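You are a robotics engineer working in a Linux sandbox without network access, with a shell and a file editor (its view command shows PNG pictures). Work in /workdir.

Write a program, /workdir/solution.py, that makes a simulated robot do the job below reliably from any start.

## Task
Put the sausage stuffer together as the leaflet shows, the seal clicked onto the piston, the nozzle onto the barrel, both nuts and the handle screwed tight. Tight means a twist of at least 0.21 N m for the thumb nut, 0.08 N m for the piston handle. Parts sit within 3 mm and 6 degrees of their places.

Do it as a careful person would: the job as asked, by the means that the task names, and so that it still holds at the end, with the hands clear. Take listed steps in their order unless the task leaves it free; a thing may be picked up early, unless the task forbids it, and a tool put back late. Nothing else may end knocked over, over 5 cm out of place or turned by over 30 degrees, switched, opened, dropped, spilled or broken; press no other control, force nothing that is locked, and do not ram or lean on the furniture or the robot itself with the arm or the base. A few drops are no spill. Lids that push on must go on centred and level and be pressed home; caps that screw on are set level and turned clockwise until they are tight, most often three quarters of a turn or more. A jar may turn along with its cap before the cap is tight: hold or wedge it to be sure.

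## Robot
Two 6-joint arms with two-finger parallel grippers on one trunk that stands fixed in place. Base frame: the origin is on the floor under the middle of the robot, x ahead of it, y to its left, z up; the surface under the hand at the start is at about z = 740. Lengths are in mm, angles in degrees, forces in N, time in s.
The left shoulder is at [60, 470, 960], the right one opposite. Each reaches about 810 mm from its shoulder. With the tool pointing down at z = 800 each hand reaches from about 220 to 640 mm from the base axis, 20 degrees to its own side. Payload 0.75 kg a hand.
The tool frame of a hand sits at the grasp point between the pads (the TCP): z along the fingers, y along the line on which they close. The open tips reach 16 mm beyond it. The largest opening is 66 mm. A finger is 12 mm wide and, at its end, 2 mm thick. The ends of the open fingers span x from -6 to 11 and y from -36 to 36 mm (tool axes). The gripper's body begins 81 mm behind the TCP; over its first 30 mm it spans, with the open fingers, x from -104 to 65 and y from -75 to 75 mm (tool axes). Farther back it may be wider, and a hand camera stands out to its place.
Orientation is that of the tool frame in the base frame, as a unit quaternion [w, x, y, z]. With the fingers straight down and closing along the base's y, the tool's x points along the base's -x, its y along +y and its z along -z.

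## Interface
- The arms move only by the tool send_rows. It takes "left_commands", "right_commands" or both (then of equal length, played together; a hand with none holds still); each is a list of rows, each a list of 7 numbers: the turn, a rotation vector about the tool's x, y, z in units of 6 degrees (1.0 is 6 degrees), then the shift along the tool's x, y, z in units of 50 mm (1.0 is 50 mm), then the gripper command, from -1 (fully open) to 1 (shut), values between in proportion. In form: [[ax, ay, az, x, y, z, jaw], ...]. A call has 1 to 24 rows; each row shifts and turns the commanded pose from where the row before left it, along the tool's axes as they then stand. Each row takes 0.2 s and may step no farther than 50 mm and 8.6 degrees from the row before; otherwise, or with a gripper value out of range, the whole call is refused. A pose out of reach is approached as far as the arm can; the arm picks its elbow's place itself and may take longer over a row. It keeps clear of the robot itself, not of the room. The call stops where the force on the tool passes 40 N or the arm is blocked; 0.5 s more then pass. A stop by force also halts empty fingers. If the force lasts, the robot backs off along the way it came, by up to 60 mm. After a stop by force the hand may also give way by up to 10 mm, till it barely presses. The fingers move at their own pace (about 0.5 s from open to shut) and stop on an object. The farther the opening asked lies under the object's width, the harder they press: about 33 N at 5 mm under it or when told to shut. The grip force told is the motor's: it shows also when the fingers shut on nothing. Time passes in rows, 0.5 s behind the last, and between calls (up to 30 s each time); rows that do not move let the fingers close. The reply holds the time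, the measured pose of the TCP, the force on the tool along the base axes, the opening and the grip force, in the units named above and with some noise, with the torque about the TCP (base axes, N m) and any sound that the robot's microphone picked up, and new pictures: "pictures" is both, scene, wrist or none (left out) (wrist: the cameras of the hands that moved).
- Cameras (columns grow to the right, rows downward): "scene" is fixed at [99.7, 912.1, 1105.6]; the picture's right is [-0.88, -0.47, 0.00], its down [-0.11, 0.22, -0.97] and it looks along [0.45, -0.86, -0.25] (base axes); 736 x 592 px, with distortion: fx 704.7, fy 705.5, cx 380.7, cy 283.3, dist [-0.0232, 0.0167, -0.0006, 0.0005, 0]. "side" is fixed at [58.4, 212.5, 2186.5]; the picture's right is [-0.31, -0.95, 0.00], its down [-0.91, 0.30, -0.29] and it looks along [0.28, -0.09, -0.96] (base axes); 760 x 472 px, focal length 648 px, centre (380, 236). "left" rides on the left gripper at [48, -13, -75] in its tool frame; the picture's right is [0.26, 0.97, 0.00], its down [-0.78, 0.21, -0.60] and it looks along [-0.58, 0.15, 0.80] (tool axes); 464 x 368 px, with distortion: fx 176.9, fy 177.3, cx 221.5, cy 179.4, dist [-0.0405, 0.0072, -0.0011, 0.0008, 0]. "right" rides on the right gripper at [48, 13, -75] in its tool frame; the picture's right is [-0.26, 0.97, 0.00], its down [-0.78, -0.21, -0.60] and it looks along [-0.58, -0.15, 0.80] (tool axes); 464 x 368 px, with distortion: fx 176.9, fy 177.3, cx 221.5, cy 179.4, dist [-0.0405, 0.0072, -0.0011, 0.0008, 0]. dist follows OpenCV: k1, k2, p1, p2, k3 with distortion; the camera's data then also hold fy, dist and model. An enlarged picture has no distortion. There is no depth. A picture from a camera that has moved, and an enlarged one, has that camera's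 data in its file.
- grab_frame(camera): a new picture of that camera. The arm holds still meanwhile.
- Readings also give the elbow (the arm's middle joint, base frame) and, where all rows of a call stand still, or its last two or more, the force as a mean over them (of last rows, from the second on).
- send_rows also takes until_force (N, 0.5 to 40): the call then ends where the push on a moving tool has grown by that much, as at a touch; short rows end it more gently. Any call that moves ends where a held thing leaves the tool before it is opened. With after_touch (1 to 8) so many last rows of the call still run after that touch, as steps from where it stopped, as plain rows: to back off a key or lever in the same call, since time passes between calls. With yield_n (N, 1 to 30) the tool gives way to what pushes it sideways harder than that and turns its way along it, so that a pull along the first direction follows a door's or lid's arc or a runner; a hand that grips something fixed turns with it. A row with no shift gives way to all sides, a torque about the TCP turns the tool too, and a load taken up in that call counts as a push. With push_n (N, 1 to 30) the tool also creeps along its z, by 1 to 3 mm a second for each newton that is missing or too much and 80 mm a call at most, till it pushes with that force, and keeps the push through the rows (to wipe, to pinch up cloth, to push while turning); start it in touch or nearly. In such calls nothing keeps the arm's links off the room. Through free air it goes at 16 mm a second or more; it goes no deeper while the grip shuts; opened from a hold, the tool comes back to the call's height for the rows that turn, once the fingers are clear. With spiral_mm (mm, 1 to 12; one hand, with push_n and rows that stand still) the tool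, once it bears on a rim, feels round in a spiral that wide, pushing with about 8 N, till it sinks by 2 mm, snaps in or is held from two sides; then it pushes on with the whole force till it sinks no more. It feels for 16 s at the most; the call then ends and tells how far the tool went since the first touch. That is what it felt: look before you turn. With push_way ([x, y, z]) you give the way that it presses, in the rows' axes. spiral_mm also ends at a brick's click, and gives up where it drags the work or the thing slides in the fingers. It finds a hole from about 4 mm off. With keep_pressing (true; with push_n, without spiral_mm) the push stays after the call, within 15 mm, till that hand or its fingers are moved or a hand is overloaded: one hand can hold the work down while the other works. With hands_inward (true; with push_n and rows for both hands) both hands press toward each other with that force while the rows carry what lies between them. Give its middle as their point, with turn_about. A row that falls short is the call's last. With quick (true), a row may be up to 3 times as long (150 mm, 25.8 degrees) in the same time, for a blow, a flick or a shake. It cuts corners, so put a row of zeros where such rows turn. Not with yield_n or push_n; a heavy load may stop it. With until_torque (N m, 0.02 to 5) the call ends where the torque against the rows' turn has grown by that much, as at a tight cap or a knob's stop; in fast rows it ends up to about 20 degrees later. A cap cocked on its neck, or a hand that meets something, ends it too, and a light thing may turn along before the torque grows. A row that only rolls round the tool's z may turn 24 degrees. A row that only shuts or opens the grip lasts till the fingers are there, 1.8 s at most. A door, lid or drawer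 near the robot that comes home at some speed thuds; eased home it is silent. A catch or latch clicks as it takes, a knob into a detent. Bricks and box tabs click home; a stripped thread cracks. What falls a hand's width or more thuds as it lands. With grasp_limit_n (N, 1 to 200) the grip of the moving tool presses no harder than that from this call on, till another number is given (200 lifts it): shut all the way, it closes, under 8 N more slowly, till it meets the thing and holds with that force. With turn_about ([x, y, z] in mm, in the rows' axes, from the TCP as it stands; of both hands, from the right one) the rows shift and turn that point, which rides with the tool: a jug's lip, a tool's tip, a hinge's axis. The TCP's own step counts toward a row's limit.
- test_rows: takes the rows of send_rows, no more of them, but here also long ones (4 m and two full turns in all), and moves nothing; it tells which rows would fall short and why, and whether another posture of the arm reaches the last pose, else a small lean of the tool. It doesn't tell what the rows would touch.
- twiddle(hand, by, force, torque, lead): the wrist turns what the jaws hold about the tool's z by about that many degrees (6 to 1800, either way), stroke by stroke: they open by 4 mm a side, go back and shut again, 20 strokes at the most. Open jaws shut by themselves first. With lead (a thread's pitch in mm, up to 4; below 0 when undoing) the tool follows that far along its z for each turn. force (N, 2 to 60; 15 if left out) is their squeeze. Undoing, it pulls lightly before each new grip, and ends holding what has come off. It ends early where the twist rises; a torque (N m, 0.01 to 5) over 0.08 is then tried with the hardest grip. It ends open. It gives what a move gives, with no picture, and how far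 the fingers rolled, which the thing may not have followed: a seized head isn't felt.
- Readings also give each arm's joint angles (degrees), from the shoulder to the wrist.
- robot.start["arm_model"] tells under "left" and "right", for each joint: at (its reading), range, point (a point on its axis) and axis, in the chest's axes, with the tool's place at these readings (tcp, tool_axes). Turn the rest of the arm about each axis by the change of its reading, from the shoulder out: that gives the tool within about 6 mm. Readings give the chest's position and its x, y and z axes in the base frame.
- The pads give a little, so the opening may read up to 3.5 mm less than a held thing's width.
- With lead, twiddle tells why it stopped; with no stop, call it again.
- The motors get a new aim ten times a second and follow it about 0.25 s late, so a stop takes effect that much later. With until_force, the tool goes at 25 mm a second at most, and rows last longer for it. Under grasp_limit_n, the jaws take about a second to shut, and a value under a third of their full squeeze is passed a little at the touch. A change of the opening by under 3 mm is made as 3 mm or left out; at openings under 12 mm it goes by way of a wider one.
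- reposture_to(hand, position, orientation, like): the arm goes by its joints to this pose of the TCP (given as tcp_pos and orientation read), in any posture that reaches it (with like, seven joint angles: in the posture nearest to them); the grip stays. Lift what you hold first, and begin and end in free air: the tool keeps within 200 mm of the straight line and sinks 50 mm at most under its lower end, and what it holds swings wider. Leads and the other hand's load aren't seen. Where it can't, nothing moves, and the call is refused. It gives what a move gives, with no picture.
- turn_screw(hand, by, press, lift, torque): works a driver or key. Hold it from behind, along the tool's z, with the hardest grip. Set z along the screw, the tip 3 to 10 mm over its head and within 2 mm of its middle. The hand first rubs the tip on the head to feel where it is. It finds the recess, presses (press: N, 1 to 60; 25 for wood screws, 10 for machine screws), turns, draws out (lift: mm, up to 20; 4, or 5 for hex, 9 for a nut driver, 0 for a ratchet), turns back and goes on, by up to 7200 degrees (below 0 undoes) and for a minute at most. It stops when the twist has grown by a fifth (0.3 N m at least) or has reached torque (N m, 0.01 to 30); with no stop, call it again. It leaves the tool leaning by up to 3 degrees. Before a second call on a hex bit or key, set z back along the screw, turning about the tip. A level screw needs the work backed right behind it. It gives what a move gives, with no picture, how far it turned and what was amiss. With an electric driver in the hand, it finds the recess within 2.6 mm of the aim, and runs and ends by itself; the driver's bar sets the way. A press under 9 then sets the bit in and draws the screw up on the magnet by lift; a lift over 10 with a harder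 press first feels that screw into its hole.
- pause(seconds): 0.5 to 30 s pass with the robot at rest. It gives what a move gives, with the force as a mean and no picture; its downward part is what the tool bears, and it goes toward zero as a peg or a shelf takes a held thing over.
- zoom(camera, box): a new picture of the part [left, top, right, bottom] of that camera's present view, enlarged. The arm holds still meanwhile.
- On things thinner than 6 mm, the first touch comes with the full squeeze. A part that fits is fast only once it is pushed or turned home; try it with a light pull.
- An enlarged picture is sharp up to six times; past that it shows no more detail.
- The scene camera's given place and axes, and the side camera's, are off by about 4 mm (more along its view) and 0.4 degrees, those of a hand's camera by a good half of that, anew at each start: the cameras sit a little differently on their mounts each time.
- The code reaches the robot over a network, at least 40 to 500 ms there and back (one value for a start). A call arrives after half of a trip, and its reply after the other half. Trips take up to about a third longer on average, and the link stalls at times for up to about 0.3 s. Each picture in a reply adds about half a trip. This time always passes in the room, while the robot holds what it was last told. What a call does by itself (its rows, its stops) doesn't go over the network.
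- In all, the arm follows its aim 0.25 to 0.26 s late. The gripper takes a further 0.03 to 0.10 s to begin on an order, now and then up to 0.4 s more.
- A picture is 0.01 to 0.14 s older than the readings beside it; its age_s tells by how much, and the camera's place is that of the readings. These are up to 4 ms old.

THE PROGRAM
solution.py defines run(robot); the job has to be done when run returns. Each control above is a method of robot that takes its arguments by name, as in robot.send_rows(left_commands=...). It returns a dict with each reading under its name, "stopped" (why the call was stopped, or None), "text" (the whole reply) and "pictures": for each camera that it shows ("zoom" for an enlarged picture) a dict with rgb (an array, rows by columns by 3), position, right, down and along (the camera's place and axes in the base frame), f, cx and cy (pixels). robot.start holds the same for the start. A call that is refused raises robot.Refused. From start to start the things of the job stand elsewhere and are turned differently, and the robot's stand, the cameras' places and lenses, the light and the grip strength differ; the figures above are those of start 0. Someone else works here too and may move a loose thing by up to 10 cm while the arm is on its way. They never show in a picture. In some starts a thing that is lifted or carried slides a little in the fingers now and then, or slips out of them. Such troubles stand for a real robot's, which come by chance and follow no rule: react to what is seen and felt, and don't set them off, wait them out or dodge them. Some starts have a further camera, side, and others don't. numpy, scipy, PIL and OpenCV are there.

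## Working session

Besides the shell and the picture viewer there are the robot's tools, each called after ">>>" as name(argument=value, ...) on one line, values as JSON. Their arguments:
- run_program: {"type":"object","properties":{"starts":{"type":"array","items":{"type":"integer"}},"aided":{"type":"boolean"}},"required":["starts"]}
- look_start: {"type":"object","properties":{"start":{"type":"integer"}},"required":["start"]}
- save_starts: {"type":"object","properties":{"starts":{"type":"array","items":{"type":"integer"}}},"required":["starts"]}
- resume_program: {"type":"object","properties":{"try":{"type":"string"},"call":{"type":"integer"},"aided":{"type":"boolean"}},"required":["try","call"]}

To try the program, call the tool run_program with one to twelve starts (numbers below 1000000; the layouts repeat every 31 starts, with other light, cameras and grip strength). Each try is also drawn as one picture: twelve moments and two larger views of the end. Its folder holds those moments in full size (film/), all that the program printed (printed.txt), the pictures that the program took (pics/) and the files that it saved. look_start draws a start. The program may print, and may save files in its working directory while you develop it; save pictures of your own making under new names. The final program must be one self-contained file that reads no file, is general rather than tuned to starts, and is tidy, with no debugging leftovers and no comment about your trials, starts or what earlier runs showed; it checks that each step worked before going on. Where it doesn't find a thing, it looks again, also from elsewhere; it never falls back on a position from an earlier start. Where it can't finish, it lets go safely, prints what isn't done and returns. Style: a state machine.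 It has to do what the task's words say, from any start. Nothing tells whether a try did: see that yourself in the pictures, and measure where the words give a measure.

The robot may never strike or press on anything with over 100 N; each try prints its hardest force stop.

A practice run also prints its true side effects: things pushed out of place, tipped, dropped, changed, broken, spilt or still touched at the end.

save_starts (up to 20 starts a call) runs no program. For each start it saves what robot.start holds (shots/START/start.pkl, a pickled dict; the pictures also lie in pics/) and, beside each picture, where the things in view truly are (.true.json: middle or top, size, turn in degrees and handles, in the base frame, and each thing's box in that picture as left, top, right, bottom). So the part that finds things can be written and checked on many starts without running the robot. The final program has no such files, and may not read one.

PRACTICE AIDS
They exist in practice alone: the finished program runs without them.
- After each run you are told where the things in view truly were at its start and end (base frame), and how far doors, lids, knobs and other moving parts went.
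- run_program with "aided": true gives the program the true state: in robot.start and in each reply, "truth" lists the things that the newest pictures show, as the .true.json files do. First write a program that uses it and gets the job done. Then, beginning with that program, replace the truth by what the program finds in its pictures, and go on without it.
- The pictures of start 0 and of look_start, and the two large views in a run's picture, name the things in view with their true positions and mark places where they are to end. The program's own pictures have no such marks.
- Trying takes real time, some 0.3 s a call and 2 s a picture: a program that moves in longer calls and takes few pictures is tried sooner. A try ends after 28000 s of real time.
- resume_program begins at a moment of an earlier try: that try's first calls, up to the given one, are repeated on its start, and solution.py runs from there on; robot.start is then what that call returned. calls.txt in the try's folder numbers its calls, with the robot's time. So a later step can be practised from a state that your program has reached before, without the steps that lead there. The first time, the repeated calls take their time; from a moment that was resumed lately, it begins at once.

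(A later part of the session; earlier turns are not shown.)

```bash
cd /workdir/src; cat see.py world.py
```

```text
from parts import *

# ------------------------------------------------------------ edge fitting

RANDOM = np.random.default_rng(0)
EDGE_NOISE = 0.05


def camera_frame(data):
    axes = np.array([data["right"], data["down"], data["along"]], float).T
    return frame(data["position"], Rotation.from_matrix(axes).as_matrix())


def smooth(image, sigma):
    return cv2.GaussianBlur(image, (0, 0), sigma)


class Lens:
    """A camera without distortion."""

    def __init__(self, f, centre, size):
        self.f, self.centre, self.size = float(f), np.array(centre, float), np.array(size)

    def pixel(self, points):
        return self.centre + self.f * points[..., :2] / np.maximum(points[..., 2:], 1e-3)

    def ray(self, pixels):
        xy = (np.asarray(pixels, float) - self.centre) / self.f
        return np.concatenate([xy, np.ones_like(xy[..., :1])], -1)


class Picture(Lens):
    """An enlarged (and so undistorted) picture."""

    def __init__(self, data):
        self.rgb = np.asarray(data["rgb"])[:, :, :3]
        super().__init__(data["f"], (data["cx"], data["cy"]), self.rgb.shape[1::-1])
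        self.stated = camera_frame(data)
        self.tones = smooth(np.sqrt(self.rgb.astype(np.float32) + 8), 0.7)
        self.fields = {}

    def sample(self, uv):
        uv = uv.astype(np.float32)
        return cv2.remap(self.tones, uv[..., 0], uv[..., 1], cv2.INTER_LINEAR, borderMode=cv2.BORDER_REPLICATE)

    def field(self, level):
        """Three complex edge maps, blurred by 2**level: any edge (at twice its angle), redness, lightness."""
        if level not in self.fields:
            if level == 0:
                tones = smooth(self.tones, 0.7)
                g = (cv2.Sobel(tones, cv2.CV_32F, 1, 0) + 1j * cv2.Sobel(tones, cv2.CV_32F, 0, 1)) / 8
                red, light = g[..., 0] - g[..., 1], g.mean(2)
                maps = [(g ** 2).mean(2) / (1.3 * smooth((abs(g) ** 2).mean(2), 1.3) + 0.06 ** 2),
                        red / np.sqrt(1.3 * smooth(abs(red) ** 2, 1.3) + 0.25 ** 2),
                        light / np.sqrt(1.3 * smooth(abs(light) ** 2, 1.3) + 0.25 ** 2)]
            else:
                sigma = 1.2 * math.sqrt(3) * 2 ** (level - 1)
                maps = [2 * (smooth(m.real, sigma) + 1j * smooth(m.imag, sigma)) for m in self.field(level - 1)]
            maps = np.array(maps, np.complex64)
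            maps[:, [0, -1]] = maps[:, :, [0, -1]] = 0
            self.fields[level] = maps
        return self.fields[level]


class Outline:
    """The visible edge points of a group of meshes, at the pose T before the camera."""

    def __init__(self, picture, group, T, screens=(), spacing=4.0, margin=-3):
        self.picture = picture
        found = []
        for mesh, local in group:
            points, tangents, outward, colours, contour = mesh.outline(inv(T @ local)[:3, 3], spacing / picture.f)
            R = local[:3, :3].T
            found.append((apply(local, points), tangents @ R, outward @ R, colours, contour))
        points, tangents, outward, colours, contour = (np.concatenate(c) for c in zip(*found))
        lifted = apply(T, points + 0.5 * outward)
        uv = picture.pixel(lifted)
        keep = (lifted[:, 2] > 15) & (uv > -margin).all(1) & (uv < picture.size - 1 + margin).all(1)
        for mesh, at in [(m, T @ local) for m, local in group] + list(screens):
            back = inv(at)
            keep[keep] = ~mesh.hides(back[:3, 3], apply(back, lifted[keep]))
        self.points, self.tangents, self.outward = points[keep], tangents[keep], outward[keep]
        self.colours, self.contour = colours[keep], contour[keep]

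    def __len__(self):
        return len(self.points)

    def project(self, T):
        """Pixels, outward normals, and the shift along them for a twist of the group."""
        X = apply(T, self.points)
        f, uv = self.picture.f, self.picture.pixel(X)
        xy, depth = X[:, :2] / X[:, 2:], X[:, 2:]
        along, out = (v[:, :2] - xy * v[:, 2:] for v in (self.tangents @ T[:3, :3].T, self.outward @ T[:3, :3].T))
        normals = unit(along[:, ::-1] * [1, -1] + 1e-12)
        normals *= np.where(np.einsum("ij,ij->i", normals, out) < 0, -1, 1)[:, None]
        g = (np.c_[normals, -np.einsum("ij,ij->i", normals, xy)] * f / depth) @ T[:3, :3]
        return uv, normals, np.c_[g, np.radians(cross(self.points, g))]

    def scores(self, T, poses, level):
        """How well the picture's edges agree with the outline at each of many poses near T."""
        normals = self.project(T)[1] @ [1, 1j]
        signed = np.flatnonzero(self.contour & (self.colours != STEEL))
        index = np.r_[np.arange(len(self)), signed]
        layer = np.r_[np.zeros(len(self), int), np.where(self.colours[signed] == RED, 1, 2)]
        weight = np.r_[normals ** 2, np.where(self.colours[signed] == BLACK, 1, -1) * normals[signed]]
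        X = poses[:, :3].astype(np.float32) @ np.r_[self.points[index].T, [np.ones(len(index))]].astype(np.float32)
        scale = np.float32(self.picture.f) / np.maximum(X[:, 2], 10)
        (width, height), centre = self.picture.size, (self.picture.centre + 0.5).astype(np.float32)
        u = np.clip(X[:, 0] * scale + centre[0], 0, width - 1).astype(np.int32)
        v = np.clip(X[:, 1] * scale + centre[1], 0, height - 1).astype(np.int32)
        seen = self.picture.field(level).ravel()[(layer * height + v) * width + u]
        return (seen @ weight.conj().astype(np.complex64)).real / len(index)

    def match(self, T, sigma):
        """For each point the offset of the likeliest edge of the right kind, its weight, and the Jacobian."""
        uv, normals, J = self.project(T)
        reach = np.ceil(2.5 * sigma + 1)
        offsets = np.arange(-reach - 0.5, reach + 0.6, 0.5)
        line = uv[:, None] + offsets[:, None] * normals[:, None]
        side = normals[:, None, ::-1] * [1.2, -1.2]
        tones = sum(self.picture.sample(line + k * side) for k in (-1, 0, 1)) / 3
        slope = tones[:, 2:] - tones[:, :-2]
        strength = np.sqrt((slope ** 2).mean(2))
        light, redness = slope.mean(2), slope[..., 0] - slope[..., 1]
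        for colour, fits in ((RED, redness < 0), (BLACK, light > 0), (WHITE, light < 0)):
            mine = (self.contour & (self.colours == colour))[:, None]
            strength = np.where(mine & ~fits, 0.3 * strength, strength)
        offsets, mid, before, after = offsets[2:-2], strength[:, 1:-1], strength[:, :-2], strength[:, 2:]
        clear = np.clip(mid - EDGE_NOISE, 0, None)
        score = clear / (clear + 0.25) * np.exp(-0.5 * (offsets / (sigma + 0.5)) ** 2)
        k = np.argmax(score * ((mid >= before) & (mid > after)), 1)
        i = np.arange(len(k))
        m, b, a, c = mid[i, k], before[i, k], after[i, k], clear[i, k]
        offset = offsets[k] + 0.25 * np.clip((a - b) / np.maximum(2 * m - a - b, 1e-6), -1, 1)
        return offset, (c / (c + 0.12)) * ((m >= b) & (m > a)), J


def twists(d):
    poses = np.tile(np.eye(4), (len(d), 1, 1))
    poses[:, :3, :3] = Rotation.from_rotvec(d[:, 3:], degrees=True).as_matrix()
    poses[:, :3, 3] = d[:, :3]
    return poses


def search(picture, group, T0, covariance, screens=()):
    """The pose within the given uncertainty at which the outline agrees best with the picture."""
    outline = Outline(picture, group, T0, screens, spacing=4.0)
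    if len(outline) > 200:
        outline = Outline(picture, group, T0, screens, spacing=len(outline) / 45)
    if len(outline) < 12:
        return T0
    J = outline.project(T0)[2]
    prior, pixels = np.linalg.inv(covariance), J.T @ J / len(J)
    spread = math.sqrt(np.trace(pixels @ covariance))
    if spread < 0.8:
        return T0
    d = RANDOM.multivariate_normal(np.zeros(6), 1.7 * covariance, int(np.clip(300 * spread, 500, 4000)))
    top = int(np.clip(np.log2(spread / 2), 0, 3))
    for level in [*range(top, 0, -1), min(top, 1), 0, 0]:
        score = outline.scores(T0, T0 @ twists(d), level) - 0.004 * np.einsum("ij,jk,ik->i", d, prior, d)
        best = d[np.argsort(-score)[:30]]
        jitter = np.linalg.inv(pixels / (0.7 * 2 ** level) ** 2 + 4 * prior)
        d = np.r_[best, np.repeat(best, 16, 0) + RANDOM.multivariate_normal(np.zeros(6), jitter, 16 * len(best))]
    return T0 @ twist(best[0])


class Fit:
    """The pose before the camera that fits a group of meshes to a picture's edges, given a prior."""

    def __init__(self, picture, group, T0, covariance, screens=(), start=None):
        prior = np.linalg.inv(covariance)
        T = search(picture, group, T0, covariance, screens) if start is None else start
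        self.information, self.gradient, self.score, self.count = np.zeros((6, 6)), np.zeros(6), 0.0, 0
        for step, sigma in enumerate((1.5, 1.2, 1.0, 0.7, 0.5, 0.5)):
            if step % 3 == 0:
                outline = Outline(picture, group, T, screens)
            if len(outline) < 12:
                break
            offset, weight, J = outline.match(T, sigma)
            known, d = untwist(inv(T0) @ T), np.zeros(6)
            for _ in range(4):
                w = weight / (1 + ((offset - J @ d) / (1.2 * sigma)) ** 2) ** 2 / (2.5 * sigma) ** 2
                H, g = J.T @ (w[:, None] * J), J.T @ (w * offset)
                d = np.linalg.solve(H + prior, g - prior @ known)
            T = T @ twist(d)
            self.information, self.gradient = H, g - H @ d
        else:
            self.score, self.count = float(outline.scores(T, T[None], 0)[0]), len(outline)
        self.pose = T
        known = untwist(inv(T0) @ T)
        self.surprise = math.sqrt(known @ prior @ known)
from see import *

# ------------------------------------------------------------- world model

CAMERA_MOUNT = {"left": frame((47.7, -12.6, -75), turn((-31.16, -24.0, 72.47))),
                "right": frame((47.7, 12.6, -75), turn((-25.66, -33.4, 100.8)))}
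MID_POSTURE = np.array([40.0, 20.0, 85.0, 0.0, 70.0, 0.0])
DRIFT = np.array([0.04, 0.04, 0.06, 0.1, 0.1, 0.1])
# An arm's errors: joint offsets, their slopes, their local drift, the shoulder's pose, two link lengths.
OFFSET, SLOPE, LOCAL, ROOT, LINKS = slice(0, 6), slice(6, 12), slice(12, 18), slice(18, 24), slice(24, 26)
ARM_SIGMA = np.r_[1.2, 1, 1, 3.5, 2.5, 2.5, 0.3, 0.4, 0.4, 0.3, 0.3, 0.1, DRIFT, 4, 4, 3, 0.6, 0.6, 0.01, 1.5, 1.5]
EXACT = (0.01,) * 6


class World:
    """A Kalman filter over a tree of frames: the arms' errors, the cameras and the parts."""

    def __init__(self):
        self.P = np.diag(np.tile(ARM_SIGMA, 2) ** 2)
        self.errors = {hand: np.zeros(len(ARM_SIGMA)) for hand in SIDE}
        self.slots = {hand + " wrist": slice(k * len(ARM_SIGMA), (k + 1) * len(ARM_SIGMA))
                      for k, hand in enumerate(SIDE)}
        self.joints, self.openings = {}, {}
        self.parents, self.locals, self.parts = {}, {}, []
        for hand in SIDE:
            self.put(hand, np.eye(4), (0.4, 0.4, 0.7, 0.1, 0.1, 0.1), hand + " wrist")
            self.put(hand + " camera", CAMERA_MOUNT[hand], (2, 2, 4, 0.25, 0.25, 0.25), hand + " wrist")

    def put(self, name, local, sigmas, parent=None):
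        """Set a frame anew, with the uncertainty `sigmas` in its own axes."""
        if name not in self.slots:
            self.slots[name] = slice(len(self.P), len(self.P) + 6)
            self.P = np.pad(self.P, (0, 6))
        if kind_of(name) in MESH and name not in self.parts:
            self.parts.append(name)
        self.parents[name], self.locals[name] = parent, local
        self.P[self.slots[name]] = self.P[:, self.slots[name]] = 0
        self.loosen(name, sigmas)

    def loosen(self, name, sigmas, pivot=np.eye(4)):
        """A frame may have moved by `sigmas`, about the frame `pivot` fixed in it."""
        A = carry(inv(pivot))
        self.P[self.slots[name], self.slots[name]] += A @ np.diag(np.square(sigmas)) @ A.T

    def attach(self, name, parent):
        """From now on the frame moves with another one (None: with the table)."""
        self.locals[name], J = self.relative(name, parent)
        self.parents[name] = parent
        F = np.eye(len(self.P))
        F[self.slots[name]] = J
        self.P = F @ self.P @ F.T

    def move_joints(self, hand, q):
        if hand in self.joints:
            keep = math.exp(-0.5 * np.linalg.norm((q - self.joints[hand]) * [1, 1, 1, 0.5, 0.5, 0.3]) / 20)
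            k = self.slots[hand + " wrist"].start + np.arange(LOCAL.start, LOCAL.stop)
            self.errors[hand][LOCAL] *= keep
            self.P[k] *= keep
            self.P[:, k] *= keep
            self.P[k, k] += (1 - keep ** 2) * DRIFT ** 2
        self.joints[hand] = q

    def wrist(self, hand, q, with_jacobian=False):
        """Where the tool frame truly is when the joints read q."""
        e, spread = self.errors[hand], (q - MID_POSTURE) / 60
        tool, points, axes = chain(hand, q + e[OFFSET] + e[SLOPE] * spread + e[LOCAL])
        links, root = unit(np.diff(points[1:4], axis=0)), frame(shoulder(hand))
        T = root @ twist(e[ROOT]) @ inv(root) @ frame(e[LINKS] @ links) @ tool
        if not with_jacobian:
            return T
        Rt = tool[:3, :3].T
        joints = np.vstack([Rt @ np.radians(cross(axes, tool[:3, 3] - points)).T, Rt @ axes.T])
        return T, np.c_[joints, joints * spread, joints, carry(inv(root) @ tool), np.r_[Rt @ links.T, np.zeros((3, 2))]]

    def tool(self, hand, q):
        return self.wrist(hand, q) @ self.locals[hand]

    def solve(self, hand, T, near):
        """The joint readings near `near` at which the fingers truly have the pose T, or None."""
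        q = near
        for _ in range(3):
            q = inverse(hand, T @ inv(self.tool(hand, q)) @ forward(hand, q), q)
            if q is None:
                break
        return q

    def pose(self, name):
        if name is None:
            return np.eye(4)
        if name.endswith("wrist"):
            return self.wrist(name.split()[0], self.joints[name.split()[0]])
        return self.pose(self.parents[name]) @ self.locals[name]

    def locate(self, name):
        """A frame's pose, and its twist for a change of the state."""
        J = np.zeros((6, len(self.P)))
        if name is None:
            return np.eye(4), J
        if name.endswith("wrist"):
            T, J[:, self.slots[name]] = self.wrist(name.split()[0], self.joints[name.split()[0]], True)
            return T, J
        T, J = self.locate(self.parents[name])
        J = carry(self.locals[name]) @ J
        J[:, self.slots[name]] += np.eye(6)
        return T @ self.locals[name], J

    def relative(self, name, other):
        (T, J), (S, K) = self.locate(name), self.locate(other)
        L = inv(S) @ T
        return L, J - carry(L) @ K

    def doubt(self, name, other=None, pivot=np.eye(4)):
        """The uncertainty of one frame (at `pivot`) against another."""
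        J = carry(pivot) @ self.relative(name, other)[1]
        return np.sqrt(np.diag(J @ self.P @ J.T))

    def nudge(self, dx):
        for name, slot in self.slots.items():
            if name.endswith("wrist"):
                self.errors[name.split()[0]] += dx[slot]
            else:
                self.locals[name] = self.locals[name] @ twist(dx[slot])

    def update(self, name, other, measured, information, gradient=np.zeros(6), noise=np.zeros((6, 6))):
        """Take in a measured pose of one frame in another."""
        applied = np.zeros(len(self.P))
        for _ in range(3):
            T, J = self.relative(name, other)
            gain = self.P @ J.T @ np.linalg.inv(np.eye(6) + information @ (J @ self.P @ J.T + noise))
            dx = gain @ (information @ (untwist(inv(T) @ measured) + J @ applied) + gradient)
            self.nudge(dx - applied)
            applied = dx
        self.P = self.P - gain @ information @ J @ self.P
        self.P = (self.P + self.P.T) / 2

    def rests(self, name, height, other=None, sigmas=(0.2, 0.15)):
        """Take in that a part stands level, with its origin at that height in another frame."""
        T = self.relative(name, other)[0]
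        level = frame((T[0, 3], T[1, 3], height)) @ rz(yaw_of(T))
        self.update(name, other, level, np.diag([0, 0, sigmas[0] ** -2, sigmas[1] ** -2, sigmas[1] ** -2, 0]))

    def rides_on(self, name, carrier):
        return name is not None and (name == carrier or self.rides_on(self.parents.get(name), carrier))

    def meshes(self, name):
        return fingers(self.openings[name]) if name in SIDE else [(MESH[kind_of(name)], np.eye(4))]

    def screens(self, camera, without):
        """Everything that may hide something, in the camera's frame."""
        back = inv(self.pose(camera))
        found = [(mesh, back @ self.pose(name) @ local) for name in self.parts + list(SIDE)
                 if name != without and kind_of(name) != "tray" for mesh, local in self.meshes(name)]
        for hand in SIDE:
            if not camera.startswith(hand):
                points = chain(hand, self.joints[hand])[1]
                found.append((GRIPPER_MESH[hand], back @ self.pose(hand)))
                found += [(LINK_MESH, back @ frame(a, swing(UP, b - a))) for a, b in zip(points[1:3], points[2:4])]
        return found

    def expect(self, name, camera):
        """A thing's expected pose before a camera, its uncertainty, and the part of that due to the picture."""
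        T, J = self.relative(name, camera)
        ray = T[:3, :3].T @ T[:3, 3]
        noise = np.diag(np.square([0.12, 0.12, 0.12, 0.1, 0.1, 0.1]))
        noise[:3, :3] += np.outer(ray, ray) * 0.003 ** 2
        return T, J @ self.P @ J.T + noise, noise

    def fit(self, picture, camera, name, start=None):
        T, covariance, _ = self.expect(name, camera)
        return Fit(picture, self.meshes(name), T, covariance, self.screens(camera, name), start)

    def accept(self, camera, name, fit):
        self.update(name, camera, fit.pose, fit.information, fit.gradient, self.expect(name, camera)[2])
```

```bash
cd /workdir/src; cat room.py plan.py arm.py
```

```text
from world import *

# --------------------------------------------------------------- clearance


def prism(hx, hy, r, z0, z1, T=np.eye(4), wall=1e6):
    """A solid for distance tests: a rounded rectangle, hollow if `wall` is given, from z0 to z1."""
    return T @ shift(z=(z0 + z1) / 2), (hx, hy, r, wall, (z1 - z0) / 2)


def cylinder(r, z0, z1, T=np.eye(4), wall=1e6):
    return prism(r, r, r, z0, z1, T, wall)


def box(x0, x1, y0, y1, z0, z1):
    return prism((x1 - x0) / 2, (y1 - y0) / 2, 0, z0, z1, shift((x0 + x1) / 2, (y0 + y1) / 2))


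def limb(a, b, r):
    return cylinder(r, -r / 2, np.linalg.norm(b - a) + r / 2, frame(a, swing(UP, b - a)))


SOLIDS = {
    "base": [prism(62.5, 100, 19.5, 0, PLATE), cylinder(47.2, PLATE, CUP_TOP, wall=6.4),
             *[cylinder(r, 0, z, shift(y=y)) for y in (POST_Y, -POST_Y) for r, z in ((8, POST_SHOULDER), (4, STUD_TOP))]],
    "barrel": [cylinder(40.5, 0, BARREL_TOP, wall=2.6), cylinder(12.5, 40, SPIGOT_X, shift(z=OUTLET_Z) @ ry(90))],
    "nozzle": [cylinder(15, 0, 30, ry(90)), cylinder(9, 30, 100, ry(90))],
    "piston": [cylinder(36, 0, FLANGE), cylinder(29, 0, HUB_TOP), cylinder(7.8, 0, ROD_TOP), cylinder(4, 0, PISTON_TOP)],
    "seal": [cylinder(36.5, 0, 12, wall=7.2)],
    "bridge": [prism(17, 93, 16.5, 0, BRIDGE_THICKNESS)],
    "nut": [cylinder(15.5, 0, 19)],
    "handle": [cylinder(13, 0, 30), cylinder(8.5, -50, 50, shift(z=20) @ ry(90))],
    "tray": [prism(160, 140, 20, 0, 4), prism(160, 140, 20, 0, 10, wall=5)],
}
CRADLE = [box(17, 25, 55.5, 94.5, 4, 25), box(78, 86, 62.5, 87.5, 4, 25)]
ROBOT_STAND = box(-400, 190, -900, 900, 0, 830)


def gripper_body(hand):
    y = -12.6 * SIDE[hand]
    return [box(-23, 23, -76, 76, -101, -76), box(-38, 25, -22, 22, -145, -101), box(25, 65, y - 12, y + 12, -100, -76),
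            prism(23.5, 24, 0, -14, 14, shift(-88, 0, -121) @ ry(27)), box(-72, -38, -22, 22, -140, -112)]


def skin(solids, spacing):
    """Points on the surface of solids."""
    points = []
    for T, (hx, hy, r, _, hz) in solids:
        corners = oblong(hx, hy, r, int(r * 1.6 / spacing) + 2)
        sides = zip(corners, np.roll(corners, -1, 0))
        ring = np.concatenate([np.linspace(a, b, int(np.ceil(np.linalg.norm(b - a) / spacing - 1e-6)), endpoint=False)
                               for a, b in sides])
        points += [apply(T, np.c_[ring, np.full(len(ring), z)]) for z in np.linspace(-hz, hz, int(2 * hz / spacing) + 2)]
    return np.concatenate(points)


def finger_points():
    z = np.r_[16, 12, 7, np.arange(0, -72, -8.0)]
    x0, x1, y0, y1 = (np.interp(z, FINGER[:, 0], FINGER[:, k]) for k in (1, 2, 3, 4))
    return np.concatenate([np.c_[x0 + s * (x1 - x0), y, z] for s in (0, 0.33, 0.67, 1) for y in (y0, y1)])


FINGER_POINTS = finger_points()
BODY_POINTS = {hand: skin(gripper_body(hand), 12) for hand in SIDE}
PART_POINTS = {kind: skin(solids, 12) for kind, solids in SOLIDS.items()}


class Room:
    """What one arm has to keep clear of, as the world model stands (or with parts at `poses`)."""

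    def __init__(self, world, hand, poses=None, other_arm=True, without=()):
        self.world, self.hand = world, hand
        poses = {**{n: world.pose(n) for n in world.parts if not world.rides_on(n, hand)}, **(poses or {})}
        found = [("table", *box(-400, 1500, -1500, 1500, 0, TABLE)), ("robot", *ROBOT_STAND)]
        for name, T in poses.items():
            if name not in without:
                solids = SOLIDS[kind_of(name)] + (CRADLE if name == "left tray" else [])
                found += [(name, T @ local, size) for local, size in solids]
        if "left tray" in poses and "right tray" in poses:
            back = max(poses[name][0, 3] for name in ("left tray", "right tray")) + 170
            found.append(("clutter", *prism(300, 1500, 0, -100, 300, shift(back, 0, TABLE) @ ry(15) @ shift(300))))
        if other_arm:
            other = OTHER[hand]
            T, points = world.pose(other), chain(other, world.joints[other])[1]
            half = world.openings[other] / 2
            solids = gripper_body(other) + [box(-28, 28, -half - 28, half + 28, -76, -25),
                                            box(-18, 16, -half - 20, half + 20, -25, 16)]
            found += [("arm", T @ local, size) for local, size in solids]
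            found += [("arm", *limb(a, b, 45)) for a, b in zip(points[1:4], [*points[2:4], apply(T, (0, 0, -150))])]
        self.names = np.array([name for name, _, _ in found])
        self.back = np.array([inv(T)[:3] for _, T, _ in found], np.float32)
        self.sizes = np.array([size for _, _, size in found], np.float32)
        self.berth = np.select([self.names == "arm", self.names == "robot", self.names == "clutter"], [15, 12, 5], 0)

    def distances(self, points, which=slice(None)):
        X = self.back[which] @ np.r_[points.T, [np.ones(len(points))]].astype(np.float32)
        hx, hy, r, wall, hz = self.sizes[which].T[:, :, None]
        a, b = abs(X[:, 0]) - hx + r, abs(X[:, 1]) - hy + r
        flat = np.hypot(np.maximum(a, 0), np.maximum(b, 0)) + np.minimum(np.maximum(a, b), 0) - r
        flat, up = np.maximum(flat, -flat - wall), abs(X[:, 2]) - hz
        inside = np.minimum(np.maximum(flat, up), 0)
        return np.hypot(np.maximum(flat, 0), np.maximum(up, 0)) + inside - self.berth[which, None]

    def nearest(self, points, ignore=(), within=40):
        """The least distance from the points to any solid."""
        middle = (points.min(0) + points.max(0)) / 2
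        near = self.distances(middle[None])[:, 0] < np.linalg.norm(points - middle, axis=1).max() + within
        for name in ignore:
            near &= self.names != name
        return min(float(self.distances(points, near).min()), within) if near.any() else within

    def clearance(self, q, opening, load=(), gripped=(), mating=(), T=None):
        """Room to spare for the arm at q. `load` lists the carried parts with their poses in the hand;
        the fingers may touch the parts `gripped`, and the load the things `mating`."""
        T = self.world.tool(self.hand, q) if T is None else T
        joints = chain(self.hand, q)[1]
        arm = np.r_[np.linspace(joints[2], joints[3], 9), np.linspace(joints[3], apply(T, (0, 0, -150)), 3)]
        finger = FINGER_POINTS + [0, opening / 2, 0]
        carried = [name for name, _ in load]
        return min(self.nearest(arm, carried, 80) - 40,
                   self.nearest(apply(T, BODY_POINTS[self.hand]), carried) - 2,
                   self.nearest(apply(T, np.r_[finger, finger * [1, -1, 1]]), [*carried, *gripped]),
                   *[self.nearest(apply(T @ local, PART_POINTS[kind_of(name)]), [*carried, *mating])
                     for name, local in load])
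from room import *

# ---------------------------------------------------------------- planning


def posture(hand, T):
    """The joint angles for a tool frame if the arm works well there, else None."""
    q = inverse(hand, T)
    if q is None or not (-75 < q[0] < 125 and -75 < q[1] < 66 and 27 < q[2] < 160
                         and abs(q[3]) < 120 and 16 < q[4] < 118 and abs(q[5]) < 160):
        return None
    return q


def strain(q):
    """A cost that grows as a posture nears its limits."""
    over = np.array([(50 - q[2]) / 12, (q[2] - 135) / 20, (abs(q[3]) - 60) / 40, (40 - q[4]) / 14,
                     (q[4] - 100) / 10, (abs(q[5]) - 70) / 60])
    return float((np.maximum(over, 0) ** 2).sum())


def lifted(hand, q, rise):
    """The posture with the tool that much higher, drawn in towards the shoulder as far as needed."""
    T = forward(hand, q)
    inward = heading(bearing(shoulder(hand) - T[:3, 3]))
    for back in range(0, 260, 20):
        high = inverse(hand, frame(rise * UP + back * inward) @ T, q)
        if high is not None and high[2] > min(q[2], 35) - 1:
            return high if high[4] < JOINT_HIGH[4] - 4 else None
    return None


def between(hand, a, b):
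    """Postures from a to b, some 25 mm apart, with the tool's tilt changing evenly."""
    A, B = forward(hand, a), forward(hand, b)
    count = int(max(abs(b - a) / [3, 3, 4, 6, 6, 7])) + 1
    path = []
    for s in np.arange(1, count + 1) / count:
        q = a + s * (b - a)
        T = forward(hand, q)
        up = T[:3, :3] @ ((1 - s) * A[2, :3] + s * B[2, :3])
        level = inverse(hand, about(apply(T, (0, 0, -WRIST_TO_TCP)), swing(up, UP)) @ T, q)
        path.append((q, level))
    steps = np.diff([a] + [q if level is None else level for q, level in path], axis=0)
    even = all(level is not None and level[4] > 12 for _, level in path) and abs(steps).max() < 14
    return [level if even else q for q, level in path]


def route(room, start, goal, opening, load=(), margin=18.0):
    """A joint path that keeps clear of everything, or None."""
    hand, seen = room.hand, {}

    def clearance(q):
        key = tuple(q.round(2))
        if key not in seen:
            seen[key] = room.clearance(q, opening, load)
        return seen[key]

    ends = [(forward(hand, q), min(clearance(q), margin)) for q in (start, goal)]

    def free(path):
        for q in sorted(path, key=lambda q: hash(q[1])):
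            T = forward(hand, q)
            if clearance(q) < min(margin, *[spare - 2.5 + 0.15 * gap(T, E)[0] for E, spare in ends]):
                return False
        return True

    rises = (0, 40, 90, 150, 220, 300)
    firsts, lasts = ([(rise, high) for rise in rises for high in [lifted(hand, q, rise) if rise else q] if high is not None]
                     for q in (start, goal))
    firsts = [(rise, q) for rise, q in firsts if not rise or free(between(hand, start, q))]
    lasts = [(rise, q) for rise, q in lasts if not rise or free(between(hand, q, goal))]
    options = [(up + down, [a, b]) for up, a in firsts for down, b in lasts]
    for share in (0.5, 0.0, 1.0):
        for fold in (100, 135):
            via = start + share * (goal - start)
            via[1:5] = 65 - fold, fold, 0, 100
            options += [(cost + 600, [a, via, b]) for cost, (a, b) in options[:len(firsts) * len(lasts)]]
    for _, vias in sorted(options, key=lambda option: option[0])[:90]:
        stops = [start, *vias, goal]
        legs = [between(hand, a, b) for a, b in zip(stops, stops[1:]) if a is not b]
        if all(free(leg) for leg in legs):
            return [q for leg in legs for q in leg]
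    return None


def viewpoints(hand, target, ranges=(160, 230, 320)):
    """Postures from which the hand's camera sees a point."""
    home = bearing(shoulder(hand) - target)
    for distance in ranges:
        for side in range(-100, 101, 25):
            for height, lean in ((12, 35), (30, 15), (55, 0), (75, -15)):
                T = tool_frame((0, 0, 0), home + side - 10 * SIDE[hand], lean)
                eye = target + distance * (heading(home + side) * math.cos(math.radians(height))
                                           + UP * math.sin(math.radians(height)))
                q = posture(hand, frame(eye - (T @ CAMERA_MOUNT[hand])[:3, 3]) @ T)
                if q is not None and strain(q) < 3:
                    yield q


class Grasp:
    """A tool frame in a part's frame, the part's width there, and the opening on the way to it."""

    def __init__(self, pose, width, opening, cost=0.0):
        self.pose, self.width, self.opening, self.cost = pose, width, opening, cost


def pinch(p, camera_side, lean=0.0, depth=0.0):
    """The tool frame whose pads meet at p, `depth` beyond the TCP."""
    return tool_frame(p, camera_side, lean) @ shift(-1.5 - 0.11 * depth, 0, -depth)


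def nip(p, camera_side, lean):
    """The tool frame whose fingertips have their lowest corner at p."""
    return tool_frame(p, camera_side, lean) @ shift(-TIP_X - 5 * np.sign(lean), 0, -TIP_Z)


def barrel_grasps():
    return [Grasp(rz(around) @ pinch((39.5, 0, BARREL_TOP - 10), side, lean), 3, 26, (lean / 30) ** 2)
            for around in range(0, 360, 15) for side in (90, -90) for lean in (0, 15, 30, 45, -15, -30, -45)]


def nozzle_grasps():
    return [Grasp(rx(roll) @ pinch((47, 0, 0), side, sign * lean, 5), 18.5, 40,
                  (roll / 25) ** 2 + ((lean - 20) / 40) ** 2)
            for side, sign in ((0, 1), (180, -1)) for roll in (0, 15, -15, 30, -30) for lean in range(-15, 61, 15)]


def seal_grasps():
    return [Grasp(rz(around) @ nip((32.9, -2 * np.sign(side * lean), 4.5), side, lean), 7, 24, (lean / 60) ** 2)
            for around in range(0, 360, 20) for side in (90, -90) for lean in (49, 54, -32, -42)]


def piston_grasps():
    return [Grasp(pinch((0, 0, 160), side, lean, 3), 13.9, 40, (lean / 45) ** 2)
            for side in range(0, 360, 60) for lean in (0, 20, 40, 60, 75, -20, -40)]


def bridge_grasps():
    return [Grasp(pinch((0, y, 7), side, lean, 11), 34, 56, (lean / 25) ** 2 + (y / 20) ** 2)
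            for y in (0, 20, -20) for side in (90, -90) for lean in (0, 20, 40, -20)]


def nut_grasps():
    return [Grasp(tool_frame((0, 0, 20), side), 29, 48) for side in range(0, 360, 60)]


def handle_grasps():
    return [Grasp(tool_frame((0, 0, 25), side), 26, 46) for side in (0, 180)]


GRASPS = {"barrel": barrel_grasps(), "nozzle": nozzle_grasps(), "seal": seal_grasps(), "piston": piston_grasps(),
          "bridge": bridge_grasps(), "nut": nut_grasps(), "handle": handle_grasps()}
from plan import *

# ------------------------------------------------------------- arm control

JOINT_GRAIN = np.array([0.03, 0.04, 0.05, 0.1, 0.08, 0.15])
STIFFNESS = np.array([88.0, 220.0, 120.0, 56.0, 60.0, 20.0])


class Trouble(Exception):
    """A step did not go as planned."""


class NoWay(Trouble):
    """A move is out of reach or not clear; nothing has moved."""


def friction(q):
    """How far each aim has to lead its joint before it slides; the shoulder's grows with the reach."""
    reach = 306 * math.sin(math.radians(q[1] + 11)) + 300 * math.sin(math.radians(q[1] + q[2]))
    return np.array([0.3, 0.16 + 0.00105 * reach, 0.36, 0.1, 0.12, 0.22])


def read_pose(reply, hand):
    w, x, y, z = reply[hand + "_orientation"]
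    return frame(reply[hand + "_tcp_pos"], Rotation.from_quat([x, y, z, w]).as_matrix())


class Arm:
    """One arm. Each joint sticks until its aim leads it by `sag`, give or take its friction (degrees)."""

    def __init__(self, rig, hand):
        self.rig, self.world, self.hand = rig, rig.world, hand
        start = rig.robot.start
        self.aim = read_pose(start, hand)
        self.camera_offset = start["pictures"][hand]["position"] - (self.aim @ CAMERA_MOUNT[hand])[:3, 3]
        self.sag = np.zeros(6)
        self.note(start)
        self.width = WIDEST

    def note(self, reply):
        hand = self.hand
        angles = np.delete(reply[hand + "_joint angles"], 2)
        exact = inverse(hand, read_pose(reply, hand), angles)
        self.q = angles if exact is None or abs(exact - angles).max() > 1 else exact
        self.force = np.array(reply.get(hand + "_mean force", reply[hand + "_contact_force"]))
        self.torque = np.array(reply[hand + "_ft_torque"])
        self.opening = self.world.openings[hand] = reply[hand + "_opening"]
        self.world.move_joints(hand, self.q)

    def note_picture(self, picture):
        q = inverse(self.hand, frame(-self.camera_offset) @ picture.stated @ inv(CAMERA_MOUNT[self.hand]), self.q)
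        if q is not None:
            self.world.move_joints(self.hand, q)

    @property
    def pose(self):
        return self.world.tool(self.hand, self.q)

    @property
    def load(self):
        return [(name, self.world.relative(name, self.hand)[0])
                for name in self.world.parts if self.world.rides_on(name, self.hand)]

    @property
    def lag(self):
        aimed = inverse(self.hand, self.aim, self.q)
        return self.sag if aimed is None else wrap(aimed - self.q)

    def lead(self, q, force, torque=(0, 0, 0)):
        """How far the aims have to lead the joints for the tool to exert a force (N) and a torque (N m)."""
        J = jacobian(self.hand, q)
        return np.degrees(np.degrees(J[:3].T) @ force / 1000 + J[3:].T @ torque) / STIFFNESS

    def lose_aim(self):
        self.aim = forward(self.hand, self.q + self.sag - self.lead(self.q, self.force, self.torque))

    def rows(self, aims):
        """Rows that lead the aim through the given poses, none of them too long."""
        rows = []
        for goal in aims:
            start, (distance, angle) = self.aim, gap(self.aim, goal)
            count = int(max(distance / 48, angle / 8.3)) + 1
            for k in range(count):
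                aim = blend(start, goal, (k + 1) / count)
                step = np.round(untwist(inv(self.aim) @ aim), 5)
                rows.append([*(step[3:] / 6), *(step[:3] / 50), 1 - 2 * self.width / WIDEST])
                self.aim = self.aim @ twist(step)
        return [[float(x) for x in row] for row in rows]

    def play(self, aims, **options):
        """Send the aim through poses (as the motors read them). Returns whether all were played."""
        rows = self.rows(aims)
        for k in range(0, len(rows), 24):
            reply = self.rig.call("send_rows", **{self.hand + "_commands": rows[k:k + 24]}, **options)
            halted = reply["stopped"] or "out of reach" in reply["text"]
            if "pose is now the measured one" in reply["text"]:
                self.aim = read_pose(reply, self.hand)
            elif halted or "push_n" in options:
                self.lose_aim()
            if halted:
                return False
        return True

    def follow(self, path, forces=None, rest=1, **options):
        """Lead the joints along a path, each aimed beyond its friction in the way that it has to go.
        `forces` are what the tool is to exert at each of its points."""
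        before, reached, pulled, aims = self.q, self.q, np.zeros(6), []
        travel = abs(np.array(path) - before).max(0)
        for k, q in enumerate(path):
            moving = abs(q - reached) > JOINT_GRAIN
            pulled = np.where(moving, np.sign(q - reached), pulled)
            reached = np.where(moving, q, reached)
            lead = self.sag + pulled * friction(q) + (0 if forces is None else self.lead(q, forces[k]))
            aims.append(forward(self.hand, reached + lead))
        done = self.play(aims + aims[-1:] * rest, **options)
        if done and forces is None:
            error = self.lag - self.sag
            sliding = (pulled != 0) & ((travel > 0.8) | ((self.q - before) * pulled > 0.05) | (error * pulled > friction(q)))
            error -= np.where(sliding, pulled * friction(q), np.clip(error, -friction(q), friction(q)))
            self.sag += (0.9 if travel.max() > 4 else 0.5) * error
        return done

    def solve(self, T, near=None):
        q = self.world.solve(self.hand, T, self.q if near is None else near)
        if q is None or (q < JOINT_LOW).any() or (q > JOINT_HIGH).any():
            raise NoWay(f"the {self.hand} arm can't reach")
        return q

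    def line(self, goal, step, start=None):
        """The joint path that takes the fingers straight to a pose."""
        start, path = self.pose if start is None else start, [self.q]
        distance, angle = gap(start, goal)
        count = int(max(distance / step, angle / min(7, step / 2.5))) + 1
        for k in range(count):
            path.append(self.solve(blend(start, goal, (k + 1) / count), path[-1]))
        return path[1:]

    def glide(self, goal, step=12, **options):
        path = self.line(goal, step)
        if len(path) > 1:
            path.insert(-1, 0.25 * path[-2] + 0.75 * path[-1])
        return self.follow(path, **options)

    def settle(self, goal, tolerance=0.6, point=(0, 0, 0), loose=(0, 0, 0), tries=7):
        """Bring a point of the hand to its place within the tolerance (mm); twice that along `loose`."""
        for k in range(tries):
            error = apply(goal, point) - apply(self.pose, point)
            axes = rz(bearing(goal[:3, 3] - shoulder(self.hand)))[:3, :3]
            judged = (error - 0.6 * (error @ loose) * np.array(loose)) @ axes
            if gap(self.pose, goal)[1] > 0.5 + 0.4 * tolerance:
                self.glide(goal)
            elif np.linalg.norm(judged) > tolerance * (1 + 0.6 * k / tries):
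                self.glide(frame(axes @ np.where(abs(judged) > tolerance / 2, error @ axes, 0)) @ self.pose)
            else:
                break

    def push(self, goal, force=(0, 0, 0), step=4, rest=2, **options):
        """Go straight towards a pose that lies in touch with something, and press on by a force there."""
        path = self.line(goal, step)
        ramp = np.linspace(0, 1, int(np.linalg.norm(force) / 2.5) + 2)[1:]
        forces = [np.zeros(3)] * (len(path) - 1) + [share * np.array(force) for share in ramp]
        return self.follow(path + path[-1:] * (len(ramp) - 1), forces, rest, **options)

    def travel(self, goal, opening=None):
        """Go to a pose of the fingers by a way that is clear."""
        room = Room(self.world, self.hand)
        self.width = self.width if opening is None else opening
        q = self.solve(goal, inverse(self.hand, goal))
        path = route(room, self.q, q, max(self.width, self.opening), self.load)
        if path is None:
            raise NoWay(f"no clear way for the {self.hand} arm")
        path = [self.q] + path
        path = [0.6 * path[0] + 0.4 * path[1], *path[1:-1], 0.3 * path[-2] + 0.7 * path[-1], path[-1]]
        if not self.follow(path):
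            raise Trouble(f"the {self.hand} arm was stopped on its way: {self.rig.reply['stopped']}")

    def jaws(self, width, **options):
        self.width = float(np.clip(width, 0, WIDEST))
        self.play([self.aim], **options)
```

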